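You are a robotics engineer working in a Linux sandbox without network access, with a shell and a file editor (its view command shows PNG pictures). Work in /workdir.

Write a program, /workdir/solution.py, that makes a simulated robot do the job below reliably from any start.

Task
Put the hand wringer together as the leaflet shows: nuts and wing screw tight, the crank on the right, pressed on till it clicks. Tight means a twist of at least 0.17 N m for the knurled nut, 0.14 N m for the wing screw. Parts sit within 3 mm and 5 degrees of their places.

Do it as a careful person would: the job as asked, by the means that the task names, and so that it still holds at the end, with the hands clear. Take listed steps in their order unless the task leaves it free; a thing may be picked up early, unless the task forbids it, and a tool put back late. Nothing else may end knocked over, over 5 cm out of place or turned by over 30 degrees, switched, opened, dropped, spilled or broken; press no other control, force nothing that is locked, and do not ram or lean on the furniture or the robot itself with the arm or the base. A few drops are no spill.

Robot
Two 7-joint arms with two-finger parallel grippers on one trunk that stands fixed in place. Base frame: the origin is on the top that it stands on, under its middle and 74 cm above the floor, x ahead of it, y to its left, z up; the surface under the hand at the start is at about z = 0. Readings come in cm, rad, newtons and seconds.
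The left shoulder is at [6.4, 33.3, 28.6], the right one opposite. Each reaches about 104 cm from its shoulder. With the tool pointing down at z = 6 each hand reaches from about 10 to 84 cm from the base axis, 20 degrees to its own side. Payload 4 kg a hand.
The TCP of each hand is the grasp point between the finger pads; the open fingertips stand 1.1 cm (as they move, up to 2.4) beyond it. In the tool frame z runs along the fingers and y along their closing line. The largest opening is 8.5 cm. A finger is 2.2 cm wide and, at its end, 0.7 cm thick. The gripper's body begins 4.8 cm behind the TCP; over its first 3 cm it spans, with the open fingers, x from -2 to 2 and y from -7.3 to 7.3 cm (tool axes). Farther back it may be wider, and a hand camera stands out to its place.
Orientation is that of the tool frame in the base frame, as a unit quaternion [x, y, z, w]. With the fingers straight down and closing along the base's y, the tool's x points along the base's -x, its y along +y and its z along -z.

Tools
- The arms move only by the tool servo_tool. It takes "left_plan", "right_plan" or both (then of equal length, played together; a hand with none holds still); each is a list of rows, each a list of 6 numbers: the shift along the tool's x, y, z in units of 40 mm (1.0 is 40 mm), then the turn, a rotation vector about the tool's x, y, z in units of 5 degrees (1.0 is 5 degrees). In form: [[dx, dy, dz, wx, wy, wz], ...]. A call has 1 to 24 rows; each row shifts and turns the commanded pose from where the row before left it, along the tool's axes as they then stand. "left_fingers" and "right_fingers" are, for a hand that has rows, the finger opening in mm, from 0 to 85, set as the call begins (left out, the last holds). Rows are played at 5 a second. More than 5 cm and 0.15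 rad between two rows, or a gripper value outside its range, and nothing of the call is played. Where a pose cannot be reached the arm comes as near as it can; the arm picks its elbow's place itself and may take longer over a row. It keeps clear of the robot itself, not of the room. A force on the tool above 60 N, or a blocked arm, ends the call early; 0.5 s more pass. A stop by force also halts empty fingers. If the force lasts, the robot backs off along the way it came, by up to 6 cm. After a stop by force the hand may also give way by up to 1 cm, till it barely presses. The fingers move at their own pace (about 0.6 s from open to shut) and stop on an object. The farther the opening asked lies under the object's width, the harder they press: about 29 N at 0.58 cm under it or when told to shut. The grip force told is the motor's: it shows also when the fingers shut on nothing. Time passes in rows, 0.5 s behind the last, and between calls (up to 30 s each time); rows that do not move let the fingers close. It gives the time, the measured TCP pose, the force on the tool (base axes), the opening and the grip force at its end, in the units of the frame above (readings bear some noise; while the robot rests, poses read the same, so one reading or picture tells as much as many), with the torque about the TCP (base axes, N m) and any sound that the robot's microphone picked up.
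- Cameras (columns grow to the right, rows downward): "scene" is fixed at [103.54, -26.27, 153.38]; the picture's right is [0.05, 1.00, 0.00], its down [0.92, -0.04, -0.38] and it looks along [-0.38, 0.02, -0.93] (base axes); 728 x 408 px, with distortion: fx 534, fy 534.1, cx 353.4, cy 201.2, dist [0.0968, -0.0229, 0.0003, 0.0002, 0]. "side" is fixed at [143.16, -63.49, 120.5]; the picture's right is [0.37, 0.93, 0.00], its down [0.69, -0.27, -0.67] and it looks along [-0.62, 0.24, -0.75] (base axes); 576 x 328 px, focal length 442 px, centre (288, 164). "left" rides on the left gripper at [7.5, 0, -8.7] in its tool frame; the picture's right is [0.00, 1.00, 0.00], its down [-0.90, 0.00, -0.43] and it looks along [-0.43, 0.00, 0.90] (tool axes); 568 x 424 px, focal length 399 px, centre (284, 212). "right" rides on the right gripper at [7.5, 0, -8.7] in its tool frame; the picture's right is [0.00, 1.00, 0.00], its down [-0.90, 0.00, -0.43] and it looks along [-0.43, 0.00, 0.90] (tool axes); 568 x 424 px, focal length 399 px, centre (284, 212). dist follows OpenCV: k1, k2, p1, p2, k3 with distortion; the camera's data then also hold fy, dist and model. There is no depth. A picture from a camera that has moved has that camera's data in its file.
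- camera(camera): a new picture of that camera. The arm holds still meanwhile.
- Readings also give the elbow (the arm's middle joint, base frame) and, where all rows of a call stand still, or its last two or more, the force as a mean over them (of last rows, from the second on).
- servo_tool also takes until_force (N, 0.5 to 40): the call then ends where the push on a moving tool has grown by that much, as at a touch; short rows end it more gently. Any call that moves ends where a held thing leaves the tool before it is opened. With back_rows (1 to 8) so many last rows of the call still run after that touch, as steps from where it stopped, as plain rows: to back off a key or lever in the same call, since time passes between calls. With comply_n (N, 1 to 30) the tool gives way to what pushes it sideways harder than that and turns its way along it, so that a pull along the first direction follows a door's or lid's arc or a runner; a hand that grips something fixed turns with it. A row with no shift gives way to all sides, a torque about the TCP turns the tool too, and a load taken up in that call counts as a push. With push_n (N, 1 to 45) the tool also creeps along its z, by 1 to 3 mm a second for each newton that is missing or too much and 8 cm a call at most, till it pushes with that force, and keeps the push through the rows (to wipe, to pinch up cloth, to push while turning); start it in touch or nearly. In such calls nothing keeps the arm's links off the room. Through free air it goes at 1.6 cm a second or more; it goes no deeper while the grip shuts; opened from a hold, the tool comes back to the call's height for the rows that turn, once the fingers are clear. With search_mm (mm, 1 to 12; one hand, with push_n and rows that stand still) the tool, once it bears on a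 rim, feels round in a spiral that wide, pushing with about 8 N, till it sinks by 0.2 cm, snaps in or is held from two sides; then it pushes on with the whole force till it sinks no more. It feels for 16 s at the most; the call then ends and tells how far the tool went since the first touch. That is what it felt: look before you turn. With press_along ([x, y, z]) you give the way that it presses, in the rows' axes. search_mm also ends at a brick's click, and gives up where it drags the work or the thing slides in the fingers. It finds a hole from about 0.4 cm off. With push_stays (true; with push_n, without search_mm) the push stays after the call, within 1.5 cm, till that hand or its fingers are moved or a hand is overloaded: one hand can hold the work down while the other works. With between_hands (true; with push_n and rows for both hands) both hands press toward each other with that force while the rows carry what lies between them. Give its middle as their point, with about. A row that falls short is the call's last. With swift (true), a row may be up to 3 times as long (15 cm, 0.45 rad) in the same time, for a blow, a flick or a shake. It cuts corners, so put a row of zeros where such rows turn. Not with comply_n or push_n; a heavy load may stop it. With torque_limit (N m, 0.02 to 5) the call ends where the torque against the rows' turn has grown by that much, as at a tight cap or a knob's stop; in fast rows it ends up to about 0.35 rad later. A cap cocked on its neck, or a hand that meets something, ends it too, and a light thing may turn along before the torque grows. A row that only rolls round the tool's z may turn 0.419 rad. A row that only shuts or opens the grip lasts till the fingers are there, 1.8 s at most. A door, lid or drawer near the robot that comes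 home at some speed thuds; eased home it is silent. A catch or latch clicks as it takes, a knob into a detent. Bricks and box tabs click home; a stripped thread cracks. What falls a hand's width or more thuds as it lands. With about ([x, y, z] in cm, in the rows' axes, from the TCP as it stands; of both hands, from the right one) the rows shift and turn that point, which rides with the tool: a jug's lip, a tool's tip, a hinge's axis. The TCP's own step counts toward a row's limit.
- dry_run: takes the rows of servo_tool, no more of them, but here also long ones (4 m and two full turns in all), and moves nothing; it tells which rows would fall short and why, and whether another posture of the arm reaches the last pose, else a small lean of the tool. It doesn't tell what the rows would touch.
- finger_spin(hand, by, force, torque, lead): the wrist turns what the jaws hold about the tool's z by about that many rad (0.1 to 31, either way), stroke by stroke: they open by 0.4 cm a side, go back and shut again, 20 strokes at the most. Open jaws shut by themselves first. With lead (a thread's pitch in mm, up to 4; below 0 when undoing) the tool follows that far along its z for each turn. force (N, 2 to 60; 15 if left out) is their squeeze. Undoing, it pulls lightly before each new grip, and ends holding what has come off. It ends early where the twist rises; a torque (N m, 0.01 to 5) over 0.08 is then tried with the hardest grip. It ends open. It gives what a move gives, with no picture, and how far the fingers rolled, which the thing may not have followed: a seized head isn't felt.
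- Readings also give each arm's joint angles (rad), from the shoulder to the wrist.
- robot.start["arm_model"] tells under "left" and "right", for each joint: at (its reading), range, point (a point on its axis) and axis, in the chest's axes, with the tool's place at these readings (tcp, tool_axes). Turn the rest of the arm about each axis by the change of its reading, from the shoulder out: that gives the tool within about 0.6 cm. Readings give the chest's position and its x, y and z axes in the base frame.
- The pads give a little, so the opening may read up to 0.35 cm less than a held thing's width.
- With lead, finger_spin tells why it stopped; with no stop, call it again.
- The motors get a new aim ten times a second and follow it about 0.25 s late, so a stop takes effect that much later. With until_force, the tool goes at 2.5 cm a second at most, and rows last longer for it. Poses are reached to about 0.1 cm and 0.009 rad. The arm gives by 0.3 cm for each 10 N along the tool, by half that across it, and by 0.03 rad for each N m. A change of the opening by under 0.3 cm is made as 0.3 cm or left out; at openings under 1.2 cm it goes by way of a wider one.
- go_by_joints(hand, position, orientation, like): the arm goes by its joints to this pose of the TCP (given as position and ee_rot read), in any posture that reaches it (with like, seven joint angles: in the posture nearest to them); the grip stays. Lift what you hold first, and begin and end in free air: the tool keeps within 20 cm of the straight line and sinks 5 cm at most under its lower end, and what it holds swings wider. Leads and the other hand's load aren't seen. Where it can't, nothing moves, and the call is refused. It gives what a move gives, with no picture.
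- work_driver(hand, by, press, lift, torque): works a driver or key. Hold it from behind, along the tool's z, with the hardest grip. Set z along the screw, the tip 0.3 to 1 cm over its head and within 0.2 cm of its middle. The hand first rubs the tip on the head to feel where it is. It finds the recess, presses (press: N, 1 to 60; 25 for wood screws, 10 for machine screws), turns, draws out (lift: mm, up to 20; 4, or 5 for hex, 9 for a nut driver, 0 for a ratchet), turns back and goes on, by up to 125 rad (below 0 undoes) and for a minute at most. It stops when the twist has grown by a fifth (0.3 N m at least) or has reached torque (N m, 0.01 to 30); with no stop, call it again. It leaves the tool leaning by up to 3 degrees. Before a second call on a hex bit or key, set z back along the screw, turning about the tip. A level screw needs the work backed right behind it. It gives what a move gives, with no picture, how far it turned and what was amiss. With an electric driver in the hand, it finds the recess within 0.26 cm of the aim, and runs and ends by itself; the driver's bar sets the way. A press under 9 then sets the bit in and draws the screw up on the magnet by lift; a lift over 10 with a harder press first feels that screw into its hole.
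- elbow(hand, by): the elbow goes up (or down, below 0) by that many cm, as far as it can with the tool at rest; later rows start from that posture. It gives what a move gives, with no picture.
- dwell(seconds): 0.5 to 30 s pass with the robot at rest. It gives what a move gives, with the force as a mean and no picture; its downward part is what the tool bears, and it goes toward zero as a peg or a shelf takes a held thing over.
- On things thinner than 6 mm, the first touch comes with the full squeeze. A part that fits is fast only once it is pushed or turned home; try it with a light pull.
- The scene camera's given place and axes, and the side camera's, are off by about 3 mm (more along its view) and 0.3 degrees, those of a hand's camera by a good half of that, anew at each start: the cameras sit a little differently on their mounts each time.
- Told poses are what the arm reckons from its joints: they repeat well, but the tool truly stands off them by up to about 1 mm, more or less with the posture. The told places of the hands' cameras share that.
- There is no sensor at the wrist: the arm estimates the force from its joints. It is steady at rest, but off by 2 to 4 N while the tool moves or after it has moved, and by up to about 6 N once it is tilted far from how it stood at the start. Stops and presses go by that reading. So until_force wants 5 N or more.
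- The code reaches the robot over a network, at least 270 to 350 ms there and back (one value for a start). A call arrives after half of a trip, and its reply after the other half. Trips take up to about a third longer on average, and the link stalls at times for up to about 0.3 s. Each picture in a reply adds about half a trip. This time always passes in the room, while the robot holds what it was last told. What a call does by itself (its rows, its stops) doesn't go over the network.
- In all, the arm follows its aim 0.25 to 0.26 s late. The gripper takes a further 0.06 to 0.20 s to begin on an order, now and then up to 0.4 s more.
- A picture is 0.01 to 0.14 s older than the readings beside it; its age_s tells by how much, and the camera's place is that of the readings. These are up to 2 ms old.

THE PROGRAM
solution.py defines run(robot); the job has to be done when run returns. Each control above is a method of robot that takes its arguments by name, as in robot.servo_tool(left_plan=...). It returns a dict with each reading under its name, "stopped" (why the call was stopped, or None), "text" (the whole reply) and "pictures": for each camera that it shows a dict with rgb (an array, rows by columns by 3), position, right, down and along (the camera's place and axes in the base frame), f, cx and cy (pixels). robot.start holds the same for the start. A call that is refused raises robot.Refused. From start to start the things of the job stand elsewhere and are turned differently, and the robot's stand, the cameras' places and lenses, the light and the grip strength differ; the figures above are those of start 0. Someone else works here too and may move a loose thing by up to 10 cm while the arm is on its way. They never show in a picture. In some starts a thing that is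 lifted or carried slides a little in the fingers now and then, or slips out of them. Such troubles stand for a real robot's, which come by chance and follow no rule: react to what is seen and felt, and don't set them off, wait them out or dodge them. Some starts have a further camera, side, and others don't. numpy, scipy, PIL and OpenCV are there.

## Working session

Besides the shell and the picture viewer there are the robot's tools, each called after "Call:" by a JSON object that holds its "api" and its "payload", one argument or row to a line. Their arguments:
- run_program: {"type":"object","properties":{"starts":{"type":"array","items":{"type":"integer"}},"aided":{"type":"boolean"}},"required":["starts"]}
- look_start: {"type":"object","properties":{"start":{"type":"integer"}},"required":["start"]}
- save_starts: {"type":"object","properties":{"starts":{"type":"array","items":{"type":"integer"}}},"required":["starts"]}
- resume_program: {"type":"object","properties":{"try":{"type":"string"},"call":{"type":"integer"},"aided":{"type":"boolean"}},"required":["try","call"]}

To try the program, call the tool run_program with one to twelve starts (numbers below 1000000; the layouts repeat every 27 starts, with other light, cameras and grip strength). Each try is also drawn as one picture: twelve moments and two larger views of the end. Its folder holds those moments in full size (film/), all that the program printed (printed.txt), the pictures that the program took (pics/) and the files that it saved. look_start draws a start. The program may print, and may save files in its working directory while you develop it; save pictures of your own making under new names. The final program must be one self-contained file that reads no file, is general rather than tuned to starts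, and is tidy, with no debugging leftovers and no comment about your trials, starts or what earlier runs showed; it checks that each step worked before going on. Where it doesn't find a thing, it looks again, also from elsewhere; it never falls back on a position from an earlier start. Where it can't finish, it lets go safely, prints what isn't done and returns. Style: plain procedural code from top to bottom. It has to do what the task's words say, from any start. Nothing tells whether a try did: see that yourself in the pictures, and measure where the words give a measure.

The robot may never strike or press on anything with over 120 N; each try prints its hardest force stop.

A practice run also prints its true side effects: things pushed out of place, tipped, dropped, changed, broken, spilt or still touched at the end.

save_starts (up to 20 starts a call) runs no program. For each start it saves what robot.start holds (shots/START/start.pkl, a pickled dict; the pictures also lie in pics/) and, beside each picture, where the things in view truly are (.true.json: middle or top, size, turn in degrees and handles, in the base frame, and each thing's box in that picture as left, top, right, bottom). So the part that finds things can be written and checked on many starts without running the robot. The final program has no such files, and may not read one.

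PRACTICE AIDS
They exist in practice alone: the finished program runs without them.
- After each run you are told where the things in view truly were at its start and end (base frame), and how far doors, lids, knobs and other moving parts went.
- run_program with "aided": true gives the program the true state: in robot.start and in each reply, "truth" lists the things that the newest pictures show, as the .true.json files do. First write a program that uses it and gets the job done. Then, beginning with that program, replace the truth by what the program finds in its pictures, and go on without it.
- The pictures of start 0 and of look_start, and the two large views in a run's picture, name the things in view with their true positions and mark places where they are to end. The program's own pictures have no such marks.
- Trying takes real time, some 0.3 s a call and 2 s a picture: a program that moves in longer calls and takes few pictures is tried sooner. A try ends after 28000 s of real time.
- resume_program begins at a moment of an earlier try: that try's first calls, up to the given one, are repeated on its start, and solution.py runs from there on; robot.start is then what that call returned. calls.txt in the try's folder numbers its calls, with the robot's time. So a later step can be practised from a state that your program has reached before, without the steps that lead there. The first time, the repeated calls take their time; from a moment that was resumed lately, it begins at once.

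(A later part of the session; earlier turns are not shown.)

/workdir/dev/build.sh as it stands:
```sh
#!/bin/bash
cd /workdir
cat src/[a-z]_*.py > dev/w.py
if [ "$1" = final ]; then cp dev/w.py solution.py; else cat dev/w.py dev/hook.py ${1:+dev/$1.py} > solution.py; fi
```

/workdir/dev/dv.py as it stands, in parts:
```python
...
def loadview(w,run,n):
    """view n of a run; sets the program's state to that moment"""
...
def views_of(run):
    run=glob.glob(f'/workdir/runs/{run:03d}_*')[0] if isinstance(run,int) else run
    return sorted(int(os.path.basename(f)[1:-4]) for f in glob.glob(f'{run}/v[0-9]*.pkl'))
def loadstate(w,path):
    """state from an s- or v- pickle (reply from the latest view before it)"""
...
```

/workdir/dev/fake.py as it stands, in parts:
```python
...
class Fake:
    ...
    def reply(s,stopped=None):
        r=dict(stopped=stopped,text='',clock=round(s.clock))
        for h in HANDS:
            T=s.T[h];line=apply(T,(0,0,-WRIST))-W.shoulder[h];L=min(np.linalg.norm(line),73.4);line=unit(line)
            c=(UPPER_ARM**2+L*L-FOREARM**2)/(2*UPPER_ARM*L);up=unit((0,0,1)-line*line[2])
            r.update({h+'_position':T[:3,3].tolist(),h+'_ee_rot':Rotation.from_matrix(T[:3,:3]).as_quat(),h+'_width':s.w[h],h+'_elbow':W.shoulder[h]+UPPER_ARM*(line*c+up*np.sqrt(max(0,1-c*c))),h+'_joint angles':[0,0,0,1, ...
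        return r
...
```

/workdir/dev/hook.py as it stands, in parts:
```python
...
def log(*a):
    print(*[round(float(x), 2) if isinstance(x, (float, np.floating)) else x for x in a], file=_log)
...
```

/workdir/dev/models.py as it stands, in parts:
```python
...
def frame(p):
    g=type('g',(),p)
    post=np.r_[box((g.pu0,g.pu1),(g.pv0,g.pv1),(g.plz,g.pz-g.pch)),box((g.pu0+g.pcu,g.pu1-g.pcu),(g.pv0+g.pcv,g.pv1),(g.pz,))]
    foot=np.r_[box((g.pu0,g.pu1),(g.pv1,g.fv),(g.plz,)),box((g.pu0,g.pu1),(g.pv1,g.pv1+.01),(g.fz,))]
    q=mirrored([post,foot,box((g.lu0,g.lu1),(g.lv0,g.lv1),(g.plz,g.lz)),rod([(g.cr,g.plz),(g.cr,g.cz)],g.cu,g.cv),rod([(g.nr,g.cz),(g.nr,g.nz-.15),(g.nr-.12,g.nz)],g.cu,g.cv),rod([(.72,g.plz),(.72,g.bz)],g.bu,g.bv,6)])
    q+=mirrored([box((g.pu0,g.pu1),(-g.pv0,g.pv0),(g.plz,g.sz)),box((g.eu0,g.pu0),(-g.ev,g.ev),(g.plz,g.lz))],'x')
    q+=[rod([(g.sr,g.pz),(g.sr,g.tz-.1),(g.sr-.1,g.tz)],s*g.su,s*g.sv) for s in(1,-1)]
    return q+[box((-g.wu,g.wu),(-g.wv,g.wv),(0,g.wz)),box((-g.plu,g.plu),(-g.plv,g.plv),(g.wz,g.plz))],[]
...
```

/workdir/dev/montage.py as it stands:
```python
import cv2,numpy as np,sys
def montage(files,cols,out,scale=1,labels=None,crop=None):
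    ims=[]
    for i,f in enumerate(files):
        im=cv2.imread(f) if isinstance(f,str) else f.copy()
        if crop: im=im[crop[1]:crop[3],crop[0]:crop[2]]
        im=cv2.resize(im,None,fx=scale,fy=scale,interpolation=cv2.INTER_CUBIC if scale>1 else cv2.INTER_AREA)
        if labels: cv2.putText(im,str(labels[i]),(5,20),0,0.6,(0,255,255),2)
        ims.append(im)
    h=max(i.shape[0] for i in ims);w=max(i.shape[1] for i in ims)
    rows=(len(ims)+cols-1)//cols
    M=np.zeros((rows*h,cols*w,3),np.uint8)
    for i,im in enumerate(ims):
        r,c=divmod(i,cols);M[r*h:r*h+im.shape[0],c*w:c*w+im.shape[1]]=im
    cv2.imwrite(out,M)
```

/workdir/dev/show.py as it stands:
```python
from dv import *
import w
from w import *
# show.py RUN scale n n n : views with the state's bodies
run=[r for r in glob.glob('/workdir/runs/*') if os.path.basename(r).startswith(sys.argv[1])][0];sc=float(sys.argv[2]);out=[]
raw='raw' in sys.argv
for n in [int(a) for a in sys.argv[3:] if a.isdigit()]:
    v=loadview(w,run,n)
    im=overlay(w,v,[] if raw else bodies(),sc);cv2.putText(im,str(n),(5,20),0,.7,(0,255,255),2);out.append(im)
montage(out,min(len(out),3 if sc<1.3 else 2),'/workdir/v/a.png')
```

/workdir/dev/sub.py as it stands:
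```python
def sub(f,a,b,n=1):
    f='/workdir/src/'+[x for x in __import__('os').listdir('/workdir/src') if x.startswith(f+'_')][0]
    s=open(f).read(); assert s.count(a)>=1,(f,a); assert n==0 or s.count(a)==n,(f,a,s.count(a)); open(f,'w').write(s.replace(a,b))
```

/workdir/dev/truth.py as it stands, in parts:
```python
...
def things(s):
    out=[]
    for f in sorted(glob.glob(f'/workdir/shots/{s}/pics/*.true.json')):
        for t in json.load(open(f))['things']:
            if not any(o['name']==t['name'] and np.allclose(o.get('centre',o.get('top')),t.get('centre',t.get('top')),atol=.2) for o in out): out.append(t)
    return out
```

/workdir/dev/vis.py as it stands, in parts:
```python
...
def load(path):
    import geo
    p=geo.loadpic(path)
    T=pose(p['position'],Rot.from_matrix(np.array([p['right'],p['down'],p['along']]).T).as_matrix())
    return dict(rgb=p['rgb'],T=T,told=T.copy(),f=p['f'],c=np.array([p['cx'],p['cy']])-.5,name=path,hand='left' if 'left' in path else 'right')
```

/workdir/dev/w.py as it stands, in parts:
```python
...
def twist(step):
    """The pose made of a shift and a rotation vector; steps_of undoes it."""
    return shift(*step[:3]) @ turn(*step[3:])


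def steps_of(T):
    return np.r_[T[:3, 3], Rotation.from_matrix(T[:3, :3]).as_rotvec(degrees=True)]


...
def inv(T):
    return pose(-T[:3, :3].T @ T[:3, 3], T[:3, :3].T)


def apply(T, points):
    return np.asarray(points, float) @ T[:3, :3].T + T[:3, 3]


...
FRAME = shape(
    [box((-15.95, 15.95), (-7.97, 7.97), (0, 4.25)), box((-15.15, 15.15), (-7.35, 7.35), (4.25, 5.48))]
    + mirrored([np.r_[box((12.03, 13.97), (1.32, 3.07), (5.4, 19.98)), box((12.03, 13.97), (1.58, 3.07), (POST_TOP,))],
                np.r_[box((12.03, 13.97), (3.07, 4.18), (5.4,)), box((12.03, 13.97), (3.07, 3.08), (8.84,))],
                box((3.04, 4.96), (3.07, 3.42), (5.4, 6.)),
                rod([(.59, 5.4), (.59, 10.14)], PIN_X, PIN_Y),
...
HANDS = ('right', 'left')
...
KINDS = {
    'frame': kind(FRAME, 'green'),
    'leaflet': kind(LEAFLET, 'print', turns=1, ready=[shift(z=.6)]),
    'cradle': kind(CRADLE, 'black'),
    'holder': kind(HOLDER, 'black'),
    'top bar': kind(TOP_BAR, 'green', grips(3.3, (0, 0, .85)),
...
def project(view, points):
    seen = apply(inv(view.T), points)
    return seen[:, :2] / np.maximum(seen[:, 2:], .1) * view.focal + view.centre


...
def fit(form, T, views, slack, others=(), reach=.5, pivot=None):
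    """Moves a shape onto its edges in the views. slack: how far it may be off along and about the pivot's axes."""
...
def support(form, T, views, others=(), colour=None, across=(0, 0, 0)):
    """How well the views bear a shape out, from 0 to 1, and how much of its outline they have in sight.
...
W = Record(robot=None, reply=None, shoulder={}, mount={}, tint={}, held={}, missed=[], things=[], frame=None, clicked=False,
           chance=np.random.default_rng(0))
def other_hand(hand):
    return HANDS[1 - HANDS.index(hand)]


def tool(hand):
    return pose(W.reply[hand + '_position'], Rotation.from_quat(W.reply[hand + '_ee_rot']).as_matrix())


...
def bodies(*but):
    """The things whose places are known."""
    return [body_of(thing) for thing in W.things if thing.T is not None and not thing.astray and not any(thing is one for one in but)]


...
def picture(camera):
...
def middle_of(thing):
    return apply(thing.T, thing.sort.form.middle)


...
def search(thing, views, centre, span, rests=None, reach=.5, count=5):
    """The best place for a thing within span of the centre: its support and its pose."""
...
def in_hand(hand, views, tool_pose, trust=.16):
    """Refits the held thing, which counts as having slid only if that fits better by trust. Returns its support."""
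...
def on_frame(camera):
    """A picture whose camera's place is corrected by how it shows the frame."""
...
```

```bash
cd /workdir/dev; sed -n "/===== 16 /,\$p" ../runs/030_start42/log.txt | grep -n "on frame\|in hand\|stop \|servo" | sed -n '14,42p' | cut -c1-170; grep -h -A60 "===== 1[56] " ../runs/0{26,29,30}_start*/log.txt | grep "  stop 0.0" | awk '{print $4}' | sort -n | tr '\n' ' '; cat > t_tmp.py <<'E'
from dv import *
import w
from w import *
run='/workdir/runs/030_start44'
for n in views_of(run):
    if 200<n<330:
        p=pickle.load(open(f'{run}/v{n:03d}.pkl','rb'));F=p['state']['things'][0]['T']
        print(n,p['camera'],[(t['name'][:7],apply(inv(F),t['centre']).round(2).tolist(),t['tilt']) for t in p['reply']['truth'] if 'roller' in t['name'] or ('bearing' in t['name'] and apply(inv(F),t['centre'])[0]>0)])
E
python3 t_tmp.py | cut -c1-170
```

```text
20:#818 2198.3 servo_tool {'right_plan': 9, 'until_force': 5} [ 38.03 -14.91   2.11] [-180.     -3.93  -90.2 ] F[0.9, -0.2, 4.9] w5.21 g43.0 
22:#819 2200.8 servo_tool {'right_plan': 3, 'right_fingers': 64.0} [ 38.02 -14.91   2.11] [179.81  -4.1  -90.3 ] F[-0.7, 0.2, 1.3] w6.4 g0.2 
23:#820 2202.9 servo_tool {'right_plan': 6} [ 38.09 -14.89   8.04] [179.81  -4.1  -90.3 ] F[-1.7, 1.0, -0.3] w6.4 g0.0 
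24:#822 2205.5 servo_tool {'right_plan': 5} [ 34.03 -15.51  17.23] [-179.83   -4.18  -94.38] F[-0.9, 1.5, -0.4] w6.4 g0.0 
25:#823 2209.7 servo_tool {'right_plan': 16} [-6.07 11.04 37.11] [ 179.24   -1.14 -158.19] F[-0.5, 1.4, 0.6] w6.4 g0.0 
26:#824 2211.7 servo_tool {'right_plan': 5} [-6.56 22.65 42.1 ] [ 179.78    0.09 -174.79] F[0.3, 0.8, 0.6] w6.4 g0.0 
27:#826 2215.6 servo_tool {'left_plan': 12, 'left_fingers': 85.0} [36.13 -5.63 23.98] [-179.82    0.24  165.14] F[-0.2, 0.3, -0.2] w8.5 g0.1 
30:#831 2224.8 servo_tool {'left_plan': 20, 'left_fingers': 85.0} [39.31 -5.64 24.03] [-179.34    0.     14.86] F[0.5, -1.0, -1.5] w8.5 g0.1 
33:#836 2231.2 servo_tool {'left_plan': 8, 'left_fingers': 85.0} [38.38 -0.36 22.9 ] [171.85   8.38  49.46] F[0.7, 0.1, -0.4] w8.5 g0.0 
35:#838 2234.7 servo_tool {'left_plan': 5, 'left_fingers': 85.0} [38.17  2.78 22.35] [173.56  16.79  69.19] F[-0.2, -0.8, -2.2] w8.5 g0.0 
36:#839 2236.0 servo_tool {'left_plan': 2, 'left_fingers': 85.0} [38.22  3.41 22.12] [174.59  19.12  74.21] F[-0.4, 0.5, -1.4] w8.5 g0.1 
41:#842 2245.1 servo_tool {'left_plan': 5} [33.95 -4.16 24.6 ] [178.42  16.53  97.83] F[-0.4, -1.3, -1.3] w8.5 g0.0 
42:#843 2250.3 servo_tool {'left_plan': 22} [ 41.51 -44.63  37.98] [ 179.85   -0.14 -139.83] F[-0.5, -1.1, -1.3] w8.5 g0.0 
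43:#845 2252.9 servo_tool {'right_plan': 5, 'right_fingers': 85.0} [-3.69  9.31 35.92] [ 179.56    0.23 -154.83] F[-0.4, -0.4, 0.1] w8.5 g0.2 
44:#846 2256.7 servo_tool {'right_plan': 14, 'right_fingers': 85.0} [38.09 -6.11 16.09] [179.98  -0.08 -89.84] F[0.2, 0.2, 0.3] w8.5 g0.0 
45:#847 2258.2 servo_tool {'right_plan': 3, 'right_fingers': 85.0} [37.99 -6.07  8.21] [179.92   0.07 -89.37] F[0.4, 0.8, 1.5] w8.5 g0.1 
48:#849 2260.3 servo_tool {'right_plan': 3, 'right_fingers': 66.0} [37.98 -6.11  4.76] [179.92   0.07 -89.84] F[-0.6, 0.2, 2.1] w6.61 g0.0 
49:#850 2262.3 servo_tool {'right_plan': 6, 'until_force': 7} [37.91 -6.11  2.23] [-179.85    0.35  -90.24] F[-0.2, 0.0, 2.1] w6.61 g0.0 
50:#851 2264.2 servo_tool {'right_plan': 3, 'right_fingers': 45.0} [37.99 -6.15  2.3 ] [-179.89    0.24  -90.24] F[-0.9, -0.5, 1.4] w5.21 g42.3 
51:#852 2267.0 servo_tool {'right_plan': 9, 'until_force': 20} [37.97 -6.07  6.21] [-179.89    0.24  -90.24] F[-0.5, 0.6, -1.0] w5.21 g42.9 
52:#854 2277.1 servo_tool {'right_plan': 5} [37.99 -6.1  17.37] [-179.89    0.24  -90.24] F[-0.7, -0.2, -1.2] w5.21 g43.0 
53:#855 2282.6 servo_tool {'right_plan': 23} [ 2.67  0.49 34.08] [-165.41    0.2  -154.15] F[-0.6, 1.4, 0.3] w5.21 g42.7 
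54:#856 2284.4 servo_tool {'right_plan': 5} [-3.16  8.09 34.04] [-160.77    0.31 -171.39] F[-0.7, 1.9, -1.1] w5.21 g43.2 
55:#857 2286.3 servo_tool {'right_plan': 5} [-4.95 12.37 31.48] [-158.73   -0.04 -179.89] F[-0.6, 1.1, 0.3] w5.21 g42.7 
56:#858 2288.2 servo_tool {'right_plan': 5} [-4.96 12.37 21.35] [-159.09    0.29  179.58] F[-1.4, 1.1, 1.4] w5.21 g42.9 
57:#859 2290.1 servo_tool {'right_plan': 5} [-5.   12.47 11.21] [-159.11   -0.36 -179.69] F[0.3, 1.6, 1.0] w5.21 g42.9 
59:#861 2293.1 servo_tool {'right_plan': 2} [-5.03 12.37  8.72] [-158.81    0.22  179.89] F[-1.1, -0.1, 1.0] w5.21 g42.2 
60:#862 2294.8 servo_tool {'right_plan': 4} [-5.01 12.41 14.79] [-159.23    0.24 -179.8 ] F[-2.3, -0.4, -1.8] w5.21 g42.7 
62:  in hand 1 0.54 0.54 [-0.02 -0.   -0.  ]
-0.33 -0.24 -0.19 -0.15 -0.11 -0.08 -0.07 -0.06 -0.04 -0.03 -0.02 -0.02 -0.02 -0.01 -0.01 0.01 0.02 0.02 0.07 0.09 0.12 204 right [('bearing', [13.07, -0.02, 10.67], 0), ('long ro', [0.98, 0.05, 9.67], 90), ('short r', [0.06, -0.02, 13.27], 90)]
205 left [('bearing', [13.07, -0.02, 10.67], 0), ('long ro', [0.98, 0.05, 9.67], 90), ('short r', [0.06, -0.02, 13.27], 90)]
211 right [('bearing', [13.07, -0.02, 10.67], 0), ('long ro', [0.98, 0.05, 9.67], 90), ('short r', [0.06, -0.02, 13.27], 90)]
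225 right [('bearing', [13.07, -0.02, 10.67], 0), ('long ro', [0.98, 0.05, 9.67], 90), ('short r', [0.06, -0.02, 13.27], 90)]
226 left [('bearing', [13.07, -0.02, 10.67], 0), ('long ro', [0.98, 0.05, 9.67], 90), ('short r', [0.06, -0.02, 13.27], 90)]
228 right [('bearing', [13.07, -0.02, 10.67], 0), ('long ro', [0.98, 0.05, 9.67], 90), ('short r', [0.06, -0.02, 13.27], 90)]
229 left [('bearing', [13.07, -0.02, 10.67], 0), ('long ro', [0.98, 0.05, 9.67], 90), ('short r', [0.06, -0.02, 13.27], 90)]
233 right [('bearing', [13.07, -0.02, 10.67], 0), ('long ro', [0.98, 0.05, 9.67], 90), ('short r', [0.06, -0.02, 13.27], 90)]
234 left [('bearing', [13.07, -0.02, 10.67], 0), ('long ro', [0.98, 0.05, 9.67], 90), ('short r', [0.06, -0.02, 13.27], 90)]
242 right [('bearing', [13.07, -0.02, 10.67], 0), ('long ro', [0.98, 0.05, 9.67], 90), ('short r', [0.06, -0.02, 13.27], 90)]
256 left [('bearing', [13.07, -0.02, 10.67], 0), ('long ro', [1.12, 0.05, 9.67], 90), ('short r', [0.2, -0.3, 13.57], 88)]
259 left [('bearing', [13.07, -0.02, 10.67], 0), ('long ro', [1.12, 0.05, 9.67], 90), ('short r', [0.2, -0.3, 13.57], 88)]
264 left [('bearing', [13.07, -0.02, 10.67], 0), ('long ro', [1.12, 0.05, 9.67], 90), ('short r', [0.2, -0.3, 13.57], 88)]
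267 left [('bearing', [13.07, -0.02, 10.67], 0), ('long ro', [1.12, 0.05, 9.67], 90), ('short r', [0.2, -0.3, 13.57], 88)]
272 left [('bearing', [13.07, -0.02, 10.67], 0), ('long ro', [1.12, 0.05, 9.67], 90), ('short r', [0.2, -0.3, 13.57], 88)]
288 left [('bearing', [13.07, -0.02, 10.67], 0), ('long ro', [1.12, 0.05, 9.67], 90), ('short r', [0.2, -0.3, 13.57], 88)]
302 right [('bearing', [13.07, -0.02, 10.67], 0), ('long ro', [1.12, 0.05, 9.67], 90), ('short r', [0.2, -0.3, 13.57], 88)]
315 right [('bearing', [13.07, -0.02, 10.67], 0), ('long ro', [1.12, 0.05, 9.67], 90), ('short r', [0.2, -0.3, 13.57], 88)]
316 left [('bearing', [13.07, -0.02, 10.67], 0), ('long ro', [1.12, 0.05, 9.67], 90), ('short r', [0.2, -0.3, 13.57], 88)]
319 right [('bearing', [13.07, -0.02, 10.67], 0), ('long ro', [1.12, 0.05, 9.67], 90), ('short r', [0.2, -0.3, 13.57], 88)]
320 left [('bearing', [13.07, -0.02, 10.67], 0), ('long ro', [1.12, 0.05, 9.67], 90), ('short r', [0.2, -0.3, 13.57], 88)]
324 right [('bearing', [13.07, -0.02, 10.67], 0), ('long ro', [1.12, 0.05, 9.67], 90), ('short r', [0.2, -0.3, 13.57], 88)]
325 left [('bearing', [13.07, -0.02, 10.67], 0), ('long ro', [1.12, 0.05, 9.67], 90), ('short r', [0.2, -0.3, 13.57], 88)]
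328 right [('bearing', [13.07, -0.02, 10.67], 0), ('long ro', [1.12, 0.05, 9.67], 90), ('short r', [0.2, -0.3, 13.57], 88)]
```

```bash
cd /workdir/dev; sed -n '/#235 /,/p256/p' ../runs/030_start44/log.txt | grep -v "dry\|check" | cut -c1-250; sed -n '/#862 /,/MISHAP/p' ../runs/030_start42/log.txt | grep -v "TRUE" | cut -c1-200 | head -36
```

```text
#862 2294.8 servo_tool {'right_plan': 4} [-5.01 12.41 14.79] [-159.23    0.24 -179.8 ] F[-2.3, -0.4, -1.8] w5.21 g42.7 
  in hand 1 0.54 0.54 [-0.02 -0.   -0.  ]
#864 2299.8 servo_tool {'right_plan': 16, 'until_force': 9} [-0.06  7.41 14.79] [-159.13    0.29 -179.79] F[0.0, -1.2, -1.7] w5.21 g43.1 
#866 2306.4 servo_tool {'left_plan': 24, 'left_fingers': 85.0} [ 19.69 -14.82  32.89] [-150.43    4.91  104.56] F[0.3, 0.7, -1.5] w8.5 g0.2 
#867 2309.6 servo_tool {'left_plan': 11, 'left_fingers': 85.0} [19.74  4.21 30.82] [-144.57   24.85   63.07] F[0.4, 2.0, -1.4] w8.5 g0.1 
#868 2311.2 servo_tool {'left_plan': 3, 'left_fingers': 85.0} [20.54  8.18 30.28] [-144.51   30.01   54.87] F[0.3, 1.5, -0.7] w8.5 g0.0 
  entry 1.2 hover 1.5 ['right', 'left']
  on frame right [0.71 0.04] [ 0.    0.01 -0.01  0.01  0.    0.01]
  on frame left [0.79 0.28] [-0.03  0.03 -0.02  0.02  0.    0.05]
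  in hand 2 0.8 0.8 [-0.06  0.18 -0.11]
  error [ 0.1  -0.02  0.16  0.12 -0.38 -0.09] 0.15
#871 2314.2 servo_tool {'right_plan': 3} [-0.17  7.53 14.94] [-158.79   -0.12  179.72] F[-0.5, 0.8, -0.6] w5.21 g42.6 
#872 2315.3 servo_tool {'right_plan': 1, 'until_force': 7} [-0.07  7.47 14.56] [-158.79   -0.12  179.72] F[-0.2, 0.8, 0.9] w5.21 g42.5 
  on frame right [0.8  0.03] [ 0.02 -0.01  0.03 -0.01 -0.01  0.  ]
  on frame left [0.81 0.27] [-0.03  0.03 -0.03  0.02  0.    0.05]
  in hand 2 0.49 0.49 [0.25 0.17 0.05]
  error [-0.21  0.1   0.24 -0.19  0.23  0.21] 0.27
#875 2319.2 servo_tool {'right_plan': 3} [ 0.12  7.46 14.85] [-159.3     0.12 -179.93] F[-0.8, 1.1, 0.5] w5.21 g42.5 
  on frame right [0.94 0.04] [ 0.15 -0.15 -0.1  -0.09  0.01  0.09]
  on frame left [0.82 0.27] [-0.02  0.03 -0.01  0.02 -0.    0.05]
  in hand 2 0.48 0.48 [-0.33  0.03 -0.02]
  error [ 0.21  0.09 -0.18  0.39 -0.13  0.07] 0.27
#878 2322.8 servo_tool {'right_plan': 3} [-0.09  7.27 14.66] [-159.02   -0.28 -179.89] F[-1.3, -0.5, 0.2] w5.21 g42.2 
  on frame right [0.91 0.04] [ 0.04 -0.33  0.08 -0.21  0.    0.14]
  on frame left [0.82 0.26] [-0.03  0.03 -0.03  0.02 -0.    0.05]
  in hand 2 0.49 0.49 [ 0.23 -0.04  0.07]
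  error [-0.14  0.21  0.12  0.23  0.32 -0.06] 0.3
#881 2326.9 servo_tool {'right_plan': 3} [ 0.01  7.07 14.86] [-158.6     0.19 -179.48] F[-1.8, 1.4, 1.0] w5.21 g42.8 
#882 2328.9 servo_tool {'right_plan': 5, 'until_force': 7} [ 0.02  6.76 13.93] [-158.63    0.03 -179.99] F[-1.2, -0.5, -0.1] w5.21 g42.4 stopped in row 5 (right hand): the force on the tool changed by
#883 2330.3 servo_tool {'right_plan': 2, 'until_force': 7} [-0.01  6.77 13.92] [-158.74   -0.02 -180.  ] F[-1.6, -0.2, -0.1] w5.21 g43.0 stopped in row 2 (right hand): the force on the tool changed by
  stop 0.0 short 0.21 [-0.04  0.08  0.19]
#884 2331.9 servo_tool {'right_plan': 3, 'right_fingers': 60.0} [-0.01  6.77 13.91] [-158.74   -0.02 -180.  ] F[-1.4, -0.2, 0.2] w5.98 g0.2 
#885 2334.0 servo_tool {'right_plan': 6} [ 0.06  8.58 18.61] [-158.74   -0.02 -180.  ] F[-1.2, 1.8, -0.8] w5.98 g0.1 
p886  on frame right [0.94 0.1 ] [ 0.01  0.03  0.    0.06 -0.02 -0.07]
p887  on frame left [0.86 0.29] [-0.04  0.01 -0.04  0.03  0.    0.12]
  sits feed board 0.34 0.98 short 0.37 [-0.01  6.11 10.15] [ -0.06   0.01 179.95]
```

```bash
cd /workdir/dev; sed -n '/===== 6 /,/p256/p' ../runs/030_start44/log.txt | grep -v "dry\|check" | cut -c1-230; python3 show.py 030_start42 1.4 873 874 879 880
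```

```text
===== 6 pressure block call 234 clock 515.5 cpu 97 wall 835
relay pressure block right 5.0 [19.63  1.34  2.64] [180.    23.99 -14.35]
#236 524.4 servo_tool {'left_plan': 24} [ 35.66 -43.73  37.4 ] [-177.77   -4.39 -153.15] F[0.9, 1.1, 0.5] w8.51 g0.1 
#237 526.0 servo_tool {'left_plan': 4} [ 41.47 -44.75  38.08] [ 179.91   -0.11 -140.26] F[2.2, 0.6, 0.5] w8.51 g0.0 
#239 532.3 servo_tool {'right_plan': 24, 'right_fingers': 70.8} [15.71 -3.25 24.04] [174.73  24.85 -35.67] F[1.7, 1.3, -1.6] w7.13 g0.0 
#240 535.6 servo_tool {'right_plan': 13, 'right_fingers': 70.8} [21.26  0.78 12.24] [178.4   22.54  -6.66] F[0.8, 2.4, -1.2] w7.13 g0.1 
#241 537.5 servo_tool {'right_plan': 5, 'right_fingers': 70.8} [19.64  1.32  8.67] [179.73  24.33 -14.68] F[0.7, 2.2, -1.0] w7.13 g0.1 
#243 539.4 servo_tool {'right_plan': 3, 'right_fingers': 49.800000000000004} [19.57  1.41  6.15] [-179.86   23.82  -14.11] F[-1.0, 1.6, 0.0] w4.99 g0.1 
#244 541.8 servo_tool {'right_plan': 8, 'until_force': 7} [19.6   1.38  2.63] [-179.98   23.7   -13.72] F[0.1, 1.9, 0.2] w4.99 g0.2 
#245 543.6 servo_tool {'right_plan': 3, 'right_fingers': 28.799999999999997} [19.6   1.38  2.64] [-179.98   23.7   -13.72] F[0.1, 2.0, 0.4] w3.61 g32.4 
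#246 549.2 servo_tool {'right_plan': 24, 'until_force': 20} [19.68  1.39 13.05] [-179.81   23.76  -13.42] F[-2.4, 4.2, -5.9] w3.61 g32.0 
#247 550.6 servo_tool {'right_plan': 3, 'until_force': 20} [19.62  1.36 14.34] [-179.95   24.02  -14.03] F[-3.2, 4.0, -7.9] w3.61 g32.1 
#249 555.6 servo_tool {'right_plan': 17} [28.55 -4.91 13.82] [-179.79   -4.32  -96.42] F[1.1, 1.1, -1.4] w3.61 g32.3 
INJECT pressure block [28.7 -4.  12. ]
#250 557.2 servo_tool {'right_plan': 3, 'right_fingers': 39.8} [28.55 -4.91 13.83] [-179.8    -4.32  -96.31] F[1.1, 1.2, -1.3] w4.0 g0.0 
MISHAP the pressure block has slipped out of the fingers
#252 561.0 servo_tool {'right_plan': 13} [-1.78  8.27 35.33] [ 179.86   -1.4  -150.86] F[0.0, 1.8, -2.0] w4.0 g0.1 
#253 562.9 servo_tool {'right_plan': 5} [-6.41 22.53 42.  ] [ 179.5     0.07 -175.23] F[0.5, 3.7, -1.1] w4.0 g0.1 
#255 567.3 servo_tool {'left_plan': 14, 'left_fingers': 85.0} [26.34 -3.43 26.81] [179.99   0.27 165.27] F[1.5, 0.5, 0.4] w8.51 g0.0 
p256  guesses pressure block 15 [(0.66, [19.6, -9.7, 1.5]), (0.75, [19.6, -9.6, 1.7]), (0.0, [28.5, -3.6, 11.9])]
```

View /workdir/v/a.png

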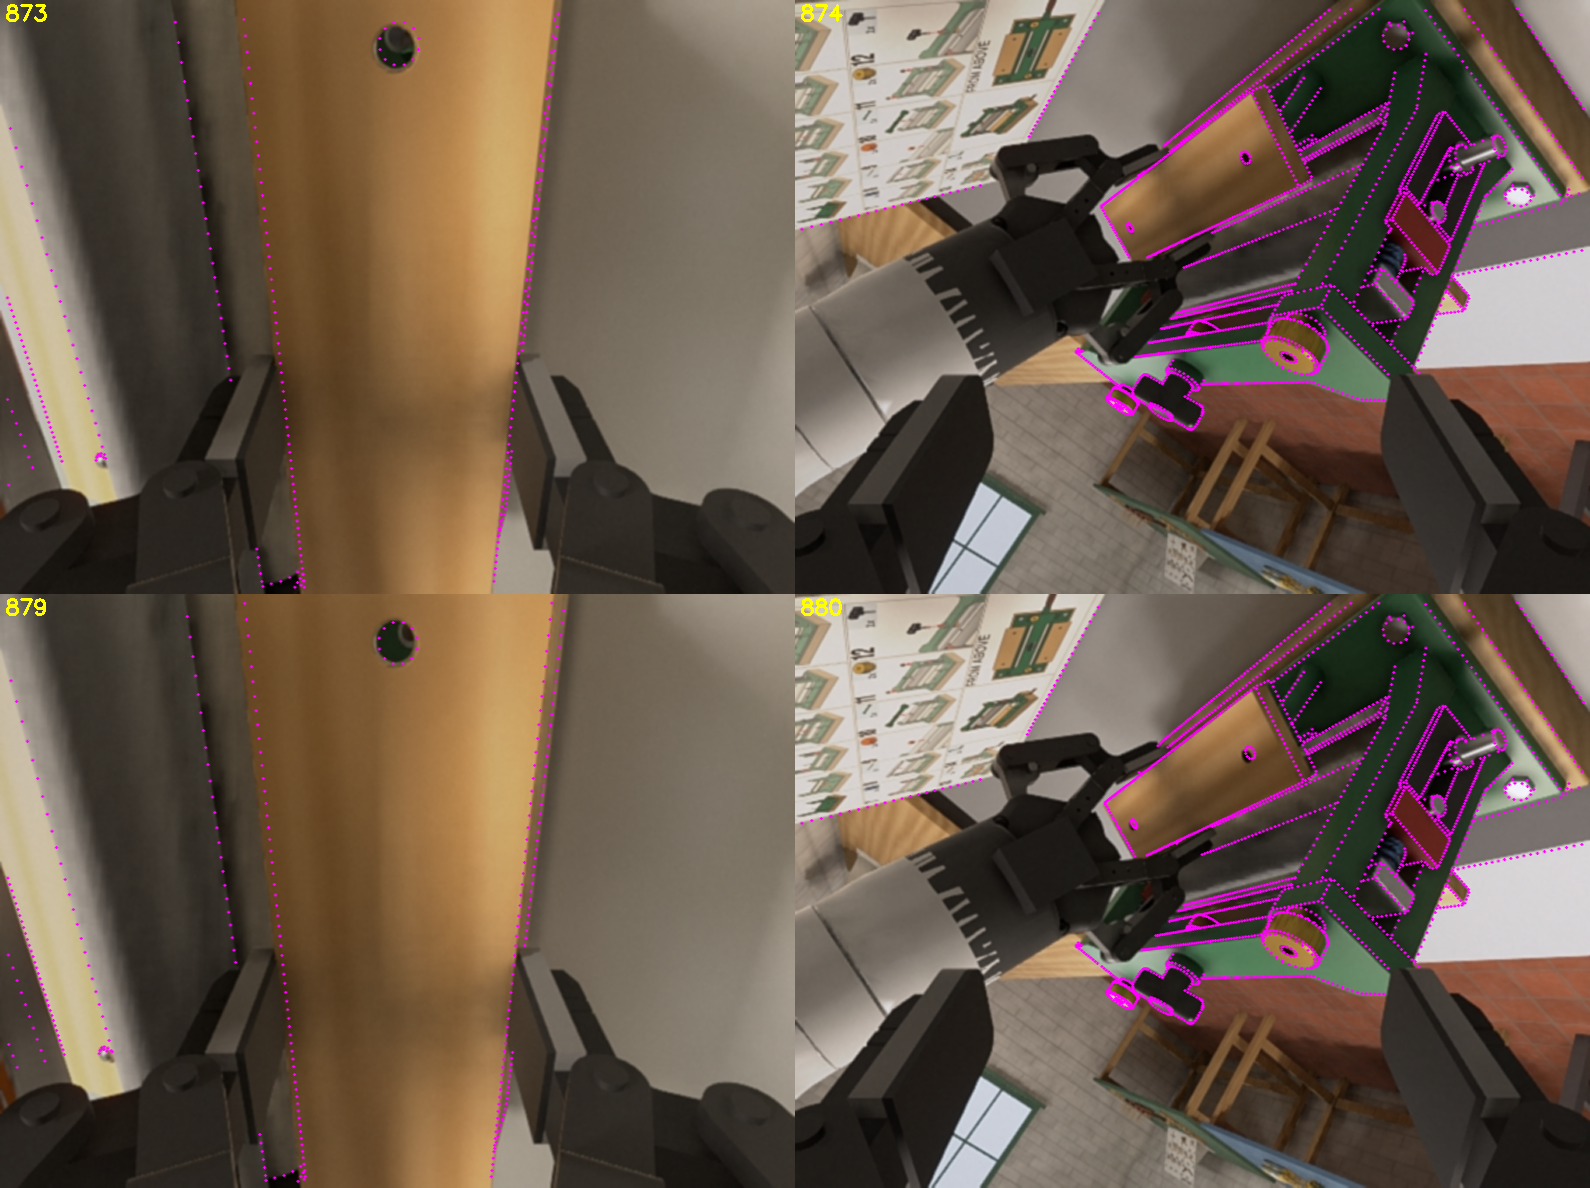

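```bash
cd /workdir/dev; cat > t_tmp.py <<'E'
from dv import *
import re
rows=[]
for f in sorted(glob.glob('/workdir/runs/0[23][0-9]_start*/log.txt')):
    if not os.path.basename(os.path.dirname(f))[:3] in ('026','029','030'): continue
    d={'left':[],'right':[]}
    for l in open(f):
        m=re.search(r'on frame (\w+) \[(.*?)\] \[(.*?)\]',l)
        if m: d[m[1]].append([*map(float,m[2].split()),*map(float,m[3].split())])
    s=os.path.basename(os.path.dirname(f))
    for h in d:
        a=np.array(d[h])
        if len(a)<10: continue
        good=a[a[:,1]>.2];mu=good[:,2:5].mean(0)
        s+=f'  {h[0]} {mu} sd {good[:,2:5].std(0)}'
        for r in a: rows.append((h=='left',r[0],r[1],np.linalg.norm(r[2:5]-mu),np.linalg.norm(r[2:5])))
    print(s)
a=np.array(rows)
for lo,hi in ((0,.03),(.03,.06),(.06,.1),(.1,.2),(.2,.3),(.3,1)):
    b=a[(a[:,2]>=lo)&(a[:,2]<hi)]
    if len(b): print(lo,hi,len(b),'left share',b[:,0].mean().round(2),'dev from mean 50/90/max',np.percentile(b[:,3],[50,90,100]),'abs',np.percentile(b[:,4],[50,90,100]))
E
python3 t_tmp.py
```

```text
026_start13  l [-0.05 -0.   -0.  ] sd [0.02 0.03 0.03]  r [-0.03 -0.01  0.02] sd [0.04 0.02 0.03]
026_start15  l [-0.03  0.01 -0.08] sd [0.03 0.04 0.05]  r [-0.05  0.02  0.01] sd [0.04 0.03 0.04]
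026_start16  l [-0.01 -0.04 -0.03] sd [0.01 0.03 0.03]  r [-0.02 -0.02  0.07] sd [0.02 0.02 0.02]
026_start17  l [-0.08 -0.05 -0.01] sd [0.04 0.02 0.03]  r [ 0.05 -0.04  0.03] sd [0.06 0.04 0.06]
026_start18  l [ 0.06  0.02 -0.03] sd [0.03 0.02 0.05]  r [ 0.01 -0.05  0.03] sd [0.03 0.03 0.06]
026_start19  l [ 0.15 -0.03 -0.02] sd [0.05 0.02 0.06]  r [ 0.04 -0.02  0.02] sd [0.03 0.01 0.03]
026_start21
026_start22  l [-0.03  0.08  0.04] sd [0.07 0.06 0.07]  r [-0.01 -0.03  0.06] sd [0.02 0.04 0.05]
029_start27  l [ 0.06 -0.03 -0.03] sd [0.02 0.02 0.04]  r [-0.01 -0.02  0.01] sd [0.05 0.02 0.03]
029_start28  l [ 0.02 -0.01 -0.04] sd [0.05 0.08 0.05]  r [0.03 0.02 0.03] sd [0.04 0.05 0.02]
029_start29  l [-0.14  0.12  0.03] sd [0.02 0.03 0.04]  r [-0.1   0.02  0.  ] sd [0.03 0.04 0.04]
029_start30  l [ 0.08 -0.03  0.  ] sd [0.02 0.04 0.02]  r [-0.04 -0.01  0.05] sd [0.02 0.02 0.04]
029_start31  l [ 0.03 -0.04 -0.01] sd [0.03 0.05 0.06]  r [ 0.07 -0.03  0.  ] sd [0.03 0.07 0.04]
029_start32
029_start33
029_start34  l [-0.07  0.01  0.  ] sd [0.03 0.02 0.04]  r [-0.05 -0.    0.11] sd [0.04 0.06 0.03]
030_start35
030_start36  l [ 0.06 -0.2  -0.06] sd [0.05 0.03 0.07]  r [ 0.06 -0.05  0.02] sd [0.05 0.06 0.06]
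030_start37  l [-0.01  0.02 -0.05] sd [0.03 0.02 0.04]  r [-0.01 -0.07  0.04] sd [0.05 0.02 0.04]
030_start38
030_start39  l [ 0.04  0.14 -0.07] sd [0.07 0.12 0.13]  r [ 0.04 -0.04  0.05] sd [0.03 0.04 0.04]
030_start40  l [0.07 0.   0.01] sd [0.05 0.03 0.05]  r [ 0.07 -0.01  0.06] sd [0.03 0.03 0.03]
030_start41  l [ 0.15  0.05 -0.02] sd [0.04 0.09 0.06]  r [ 0.   -0.    0.03] sd [0.04 0.03 0.05]
030_start42  l [-0.08  0.05 -0.04] sd [0.04 0.02 0.04]  r [-0.04  0.01  0.03] sd [0.01 0.03 0.03]
030_start43  l [-0.13  0.03  0.02] sd [0.06 0.06 0.02]  r [ 0.01 -0.02  0.03] sd [0.02 0.03 0.05]
030_start44  l [ 0.08  0.01 -0.08] sd [0.03 0.03 0.02]  r [-0.01 -0.02  0.03] sd [0.03 0.02 0.03]
030_start45  l [-0.15  0.04  0.03] sd [0.04 0.08 0.08]  r [-0.08 -0.02  0.  ] sd [0.05 0.07 0.06]
030_start46  l [-0.16  0.15 -0.  ] sd [0.05 0.05 0.05]  r [-0.04  0.03  0.02] sd [0.09 0.07 0.05]
0 0.03 25 left share 0.0 dev from mean 50/90/max [0.08 0.22 0.29] abs [0.06 0.18 0.36]
0.03 0.06 110 left share 0.21 dev from mean 50/90/max [0.1  0.23 0.36] abs [0.1  0.22 0.34]
0.06 0.1 87 left share 0.49 dev from mean 50/90/max [0.1  0.21 0.3 ] abs [0.11 0.19 0.32]
0.1 0.2 238 left share 0.31 dev from mean 50/90/max [0.08 0.18 0.38] abs [0.11 0.2  0.38]
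0.2 0.3 659 left share 0.27 dev from mean 50/90/max [0.05 0.12 0.37] abs [0.08 0.15 0.42]
0.3 1 1224 left share 0.64 dev from mean 50/90/max [0.06 0.13 0.34] abs [0.1  0.23 0.4 ]
```

```bash
cd /workdir/dev; cat > t_edit.py <<'E'
from sub import sub
sub('h','''    """A picture whose camera's place is corrected by how it shows the frame."""
    view = picture(camera)
    seen = W.frame.T
    for reach in (.5, .2):
        seen = fit(FRAME, seen, [view], (.12, .12, .12, .15, .15, .15), bodies(W.frame), reach, view.T)
    view.offset = W.frame.T @ inv(seen)
''','''    """A picture whose camera's place is corrected by how it shows the frame; if it shows little, as it usually is."""
    view, usual, others = picture(camera), W.offset[camera], bodies(W.frame)
    seen = inv(usual) @ W.frame.T
    in_view = support(FRAME, seen, [view], others)[1]
    for reach in (.5, .2) if in_view > .1 else ():
        seen = fit(FRAME, seen, [view], (.12, .12, .12, .15, .15, .15), others, reach, view.T)
    view.offset = W.frame.T @ inv(seen)
    W.offset[camera] = usual @ twist(steps_of(inv(usual) @ view.offset) * in_view / 2)
''')
sub('d','tint={}, held','tint={}, offset={}, held')
sub('e','''        W.held[hand] = None
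''','''        W.held[hand], W.offset[hand] = None, np.eye(4)
''')
E
python3 t_edit.py; ./build.sh x_a; cat > t_aim.py <<'E'
from dv import *
import w
from w import *
# replays the take_aim pairs of held long parts; prints the error of the believed middle (frame axes) against truth
def episodes(run):
    ns=views_of(run);ps={n:pickle.load(open(f'{run}/v{n:03d}.pkl','rb')) for n in ns};eps={}
    for n in ns:
        p=ps[n];h=p['camera']
        if n+1 in ps and h in HANDS and ps[n+1]['camera']==other_hand(h) and p['state']['held'][h] is not None:
            i=p['state']['held'][h];eps.setdefault((i,p['state']['things'][i]['name'],h),[]).append(n)
    return eps
if __name__=='__main__':
    cache=[]
    for run in sorted(glob.glob('/workdir/runs/030_start*')+glob.glob('/workdir/runs/029_start*')):
        W.offset={h:np.eye(4) for h in HANDS};W.tint={}
        for (i,name,h),ns in episodes(run).items():
            ep=[]
            for n in ns[:4]:
                vs=[]
                for m in (n,n+1):
                    v=loadview(w,run,m);old=w.picture;w.picture=lambda c:v;w.log=lambda *a:None;w._loc=lambda T:0
                    on_frame(v.camera);w.picture=old;vs.append(v)
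                tr=[t for t in W.reply['truth'] if t['name']==name]
                fr=[t for t in W.reply['truth'] if 'frame' in t['name']]
                if KINDS[name].long and tr and fr:
                    t=min(tr,key=lambda t:np.linalg.norm(np.array(t['centre'])-middle_of(W.things[i])))
                    for v in vs: v.hsv=v.printed=None;v.image=v.image.astype(np.float16)
                    ep.append((n,vs,np.array(t['centre'])-np.r_[fr[0]['centre'][:2],0]))
            if ep: cache.append((run,i,name,h,ep))
    pickle.dump(cache,open('/tmp/aim.pkl','wb'));print(len(cache))
E
time python3 t_aim.py; ls -la /tmp/aim.pkl
```

```text
0
-rw-r--r-- 1 agent agent 5 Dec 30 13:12 /tmp/aim.pkl
real	3m20.459s
user	3m15.492s
sys	0m3.023s
```

```bash
cd /workdir/dev; python3 - <<'E'
import pickle
p=pickle.load(open('/workdir/runs/030_start42/v874.pkl','rb'))
for t in p['reply']['truth']: print({k:v for k,v in t.items() if k!='box'})
E
```

```text
{'name': 'drip pan', 'centre': [39.7, -31.0, 6.3], 'size': [22.0, 5.8, 1.6], 'yaw': 135.0, 'tilt': 0, 'foot_top_z': [5.5, 7.1]}
{'name': 'bearing block', 'centre': [48.9, -40.3, 10.7], 'size': [2.9, 3.6, 5.6], 'yaw': 135.0, 'tilt': 0, 'foot_top_z': [7.9, 13.5]}
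{'name': 'bearing block', 'centre': [30.5, -21.9, 10.7], 'size': [2.9, 3.6, 5.6], 'yaw': 135.0, 'tilt': 0, 'foot_top_z': [7.9, 13.5]}
{'name': 'long roller', 'centre': [38.9, -30.4, 9.7], 'size': [3.6, 3.6, 31.6], 'yaw': -135.0, 'tilt': 90, 'foot_top_z': [7.6, 11.8]}
{'name': 'short roller', 'centre': [39.7, -31.1, 13.3], 'size': [3.6, 3.6, 29.6], 'yaw': -135.0, 'tilt': 90, 'foot_top_z': [11.3, 15.2]}
{'name': 'pressure block', 'centre': [30.4, -21.9, 15.3], 'size': [2.9, 3.6, 3.0], 'yaw': -45.0, 'tilt': 2, 'foot_top_z': [13.7, 16.8]}
{'name': 'pressure block', 'centre': [48.8, -40.3, 15.3], 'size': [2.9, 3.6, 3.0], 'yaw': 135.0, 'tilt': 2, 'foot_top_z': [13.7, 16.8]}
{'name': 'coil spring', 'centre': [48.6, -40.4, 16.6], 'size': [1.8, 1.7, 2.2], 'yaw': 87.0, 'tilt': 2, 'foot_top_z': [15.5, 17.8]}
{'name': 'coil spring', 'centre': [30.3, -22.0, 16.6], 'size': [1.8, 1.7, 2.2], 'yaw': 91.0, 'tilt': 2, 'foot_top_z': [15.5, 17.8]}
{'name': 'pressure bar', 'centre': [39.5, -31.1, 18.5], 'size': [29.0, 3.4, 1.5], 'yaw': 135.0, 'tilt': 2, 'foot_top_z': [17.7, 19.3]}
{'name': 'thrust pad', 'centre': [39.5, -31.1, 19.2], 'size': [2.4, 2.3, 1.0], 'yaw': 95.0, 'tilt': 2, 'foot_top_z': [18.7, 19.8]}
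{'name': 'top bar', 'centre': [39.6, -31.1, 21.5], 'size': [29.0, 6.2, 2.0], 'yaw': 135.0, 'tilt': 0, 'foot_top_z': [20.5, 22.5]}
{'name': 'feed board', 'centre': [34.8, -35.7, 12.9], 'size': [20.0, 5.2, 1.1], 'yaw': 135.0, 'tilt': 159, 'foot_top_z': [11.4, 14.4]}
{'name': 'feed board', 'centre': [44.0, -26.7, 10.8], 'size': [20.0, 5.2, 1.1], 'yaw': 135.0, 'tilt': 0, 'foot_top_z': [10.2, 11.3]}
{'name': 'knurled nut', 'centre': [50.4, -38.7, 22.5], 'size': [2.5, 2.5, 1.6], 'yaw': 116.0, 'tilt': 0, 'foot_top_z': [21.7, 23.3]}
{'name': 'knurled nut', 'centre': [28.8, -23.5, 22.5], 'size': [2.5, 2.5, 1.6], 'yaw': -150.0, 'tilt': 0, 'foot_top_z': [21.7, 23.3]}
```

```bash
cd /workdir/dev; python3 - <<'E'
s=open('t_aim.py').read()
s=s.replace("""        for (i,name,h),ns in episodes(run).items():""","""        ds=[]
        for n in views_of(run)[::3]:
            p=pickle.load(open(f'{run}/v{n:03d}.pkl','rb'))
            for th in p['state']['things']:
                if th['fixed'] and th['name'] in ('bearing block','top bar','knurled nut','drip pan'):
                    mid=apply(th['T'],KINDS[th['name']].form.middle)
                    ds+=[(*(np.array(t['centre'])-mid),) for t in p['reply'].get('truth',[]) if t['name']==th['name'] and np.linalg.norm(t['centre']-mid)<.5]
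        if not ds: continue
        delta=np.unique(np.round(ds,3),axis=0).mean(0)*(1,1,0)
        for (i,name,h),ns in episodes(run).items():
            if not KINDS[name].long: continue""")
s=s.replace("""                fr=[t for t in W.reply['truth'] if 'frame' in t['name']]\n""","").replace(" and tr and fr:"," and tr:").replace("np.r_[fr[0]['centre'][:2],0]","delta")
open('t_aim.py','w').write(s)
E
time python3 t_aim.py; ls -la /tmp/aim.pkl; cat > t_aim2.py <<'E'
from dv import *
import w
from w import *
cache=pickle.load(open('/tmp/aim.pkl','rb'));res={}
only_=sys.argv[1:] 
for run,i,name,h,ep in cache:
    if only_ and not any(o in name for o in only_): continue
    grip=None;errs=[];sc=[]
    for n,vs,true in ep:
        loadstate(w,f'{run}/v{n:03d}.pkl');w.log=lambda *a:None;th=W.things[i]
        for v in vs: v.image=v.image.astype(np.float32)
        if grip is not None: th.grip=grip
        sc.append(in_hand(h,vs,vs[0].offset@tool(h)));grip=th.grip
        errs.append(W.frame.T[:3,:3].T@(true-apply(vs[0].offset@tool(h)@grip,th.sort.form.middle)))
        for v in vs: v.image=None
    res.setdefault(name,[]).append((os.path.basename(run),n,np.array(errs),sc))
for name,r in res.items():
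    e=np.concatenate([x[2] for x in r]);m=np.median(e,0)
    print(name,len(e),'median',m,'rms',np.sqrt(((e-m)**2).mean(0)),'max',np.abs(e-m).max(0),'score',np.percentile(np.concatenate([x[3] for x in r]),[0,10,50]))
    for x in r:
        if np.abs(x[2]-m).max()>.19: print('   ',x[0],x[1],x[2].round(2).tolist(),np.round(x[3],2))
E
time python3 t_aim2.py
```

```text
93
-rw-r--r-- 1 agent agent 670658338 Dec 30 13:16 /tmp/aim.pkl
drip pan 43 median [ 0.03 -0.   -0.02] rms [0.07 0.06 0.08] max [0.24 0.14 0.2 ] score [0.42 0.59 0.66]
    029_start28 63 [[0.04, 0.14, 0.02], [-0.01, 0.02, 0.16], [-0.02, -0.0, 0.18]] [0.66 0.67 0.67]
    030_start45 106 [[-0.21, -0.08, -0.08], [-0.05, -0.01, -0.01], [-0.04, -0.11, -0.04]] [0.63 0.7  0.72]
long roller 34 median [ 0.03 -0.02  0.04] rms [0.05 0.04 0.09] max [0.16 0.08 0.24] score [0.61 0.69 0.75]
    030_start41 205 [[0.07, 0.01, 0.12], [0.18, -0.04, 0.21], [0.19, 0.02, 0.28]] [0.69 0.74 0.69]
short roller 40 median [ 0.04 -0.01 -0.01] rms [0.05 0.05 0.1 ] max [0.13 0.1  0.24] score [0.73 0.75 0.84]
    029_start29 363 [[0.02, -0.11, -0.02], [-0.03, 0.05, -0.23]] [0.76 0.83]
    030_start42 183 [[0.04, -0.04, 0.19], [0.06, -0.11, 0.23]] [0.77 0.83]
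pressure bar 32 median [-0.04 -0.02 -0.15] rms [0.52 0.04 1.16] max [1.52 0.1  3.32] score [0.38 0.45 0.79]
    029_start29 606 [[-0.02, -0.06, 0.05], [-0.04, -0.06, -0.06]] [0.77 0.76]
    029_start34 777 [[-1.5, 0.0, 3.18], [-1.56, -0.02, 3.11], [1.4, -0.01, 3.04], [1.33, 0.01, 3.04]] [0.38 0.4  0.4  0.52]
    030_start39 624 [[-0.06, -0.0, -0.14], [-0.02, -0.05, -0.32], [-0.07, -0.1, -0.39], [0.07, 0.05, -0.85]] [0.78 0.86 0.8  0.44]
    030_start41 437 [[0.08, -0.12, 0.09], [0.04, 0.01, -0.02]] [0.6  0.77]
top bar 28 median [ 0.04 -0.01  0.01] rms [0.05 0.04 0.06] max [0.15 0.1  0.13] score [0.67 0.75 0.83]
feed board 54 median [0.08 0.01 0.02] rms [0.11 0.07 0.14] max [0.31 0.16 0.41] score [0.61 0.73 0.85]
    029_start31 949 [[0.13, 0.05, -0.07], [0.03, 0.11, -0.14], [0.03, 0.04, -0.17], [0.02, 0.06, -0.11]] [0.85 0.82 0.84 0.87]
    030_start37 902 [[0.16, 0.02, 0.13], [0.31, 0.1, 0.09], [0.12, 0.07, 0.08], [0.1, 0.04, 0.05]] [0.93 0.88 0.88 0.91]
    030_start41 719 [[0.16, -0.01, 0.08], [0.23, -0.11, 0.13], [0.39, -0.07, 0.23], [0.29, -0.11, 0.21]] [0.9  0.8  0.82 0.81]
    030_start41 757 [[-0.01, -0.02, 0.16], [0.13, -0.0, 0.32], [0.12, 0.09, 0.23]] [0.61 0.65 0.8 ]
    030_start42 791 [[0.15, -0.16, 0.13], [0.25, -0.15, 0.19], [0.21, -0.08, 0.17], [0.38, -0.15, 0.24]] [0.8  0.88 0.93 0.78]
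    030_start42 879 [[0.09, 0.02, 0.19], [0.31, -0.0, 0.38], [0.32, 0.08, 0.44], [0.34, 0.06, 0.39]] [0.85 0.74 0.75 0.71]
real	1m37.341s
user	1m32.249s
sys	0m5.081s

real	1m40.435s
user	1m40.047s
sys	0m0.504s
```

```bash
cd /workdir/dev; cat > t_tmp.py <<'E'
from dv import *
import w
from w import *
out=[]
for run,n in (('030_start42',873),('030_start41',719),('030_start37',902),('030_start42',791)):
    v=loadview(w,'/workdir/runs/'+run,n);th=next(t for t in W.held.values() if t)
    tr=min([t for t in W.reply['truth'] if t['name']=='feed board'],key=lambda t:np.linalg.norm(t['centre']-middle_of(th)))
    print(np.array(tr['centre'])-middle_of(th), v.camera)
    im=np.uint8(np.clip(v.image[:,:,::-1],0,255));pts=project(v,apply(th.T,[(s*5,y,z) for s in(1,-1) for y in(-2.6,2.6) for z in (0,1.1)]+[(7.5,0,1.1),(-7.5,0,1.1),(7.5,0,0),(-7.5,0,0)]))
    big=cv2.resize(im[:150,150:420],None,fx=3,fy=3,interpolation=cv2.INTER_CUBIC)
    for p in pts: cv2.circle(big,tuple(((p-(150,0)+.5)*3).astype(int)),2,(255,0,255),-1)
    out.append(big)
cv2.imwrite('/workdir/v/a.png',np.vstack([np.hstack(out[:2]),np.hstack(out[2:])]))
E
python3 t_tmp.py
```

```text
[-0.11 -0.01  0.23] right
[-0.11  0.27  0.2 ] right
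[-0.1  -0.01  0.15] right
[0.03 0.01 0.11] right
```

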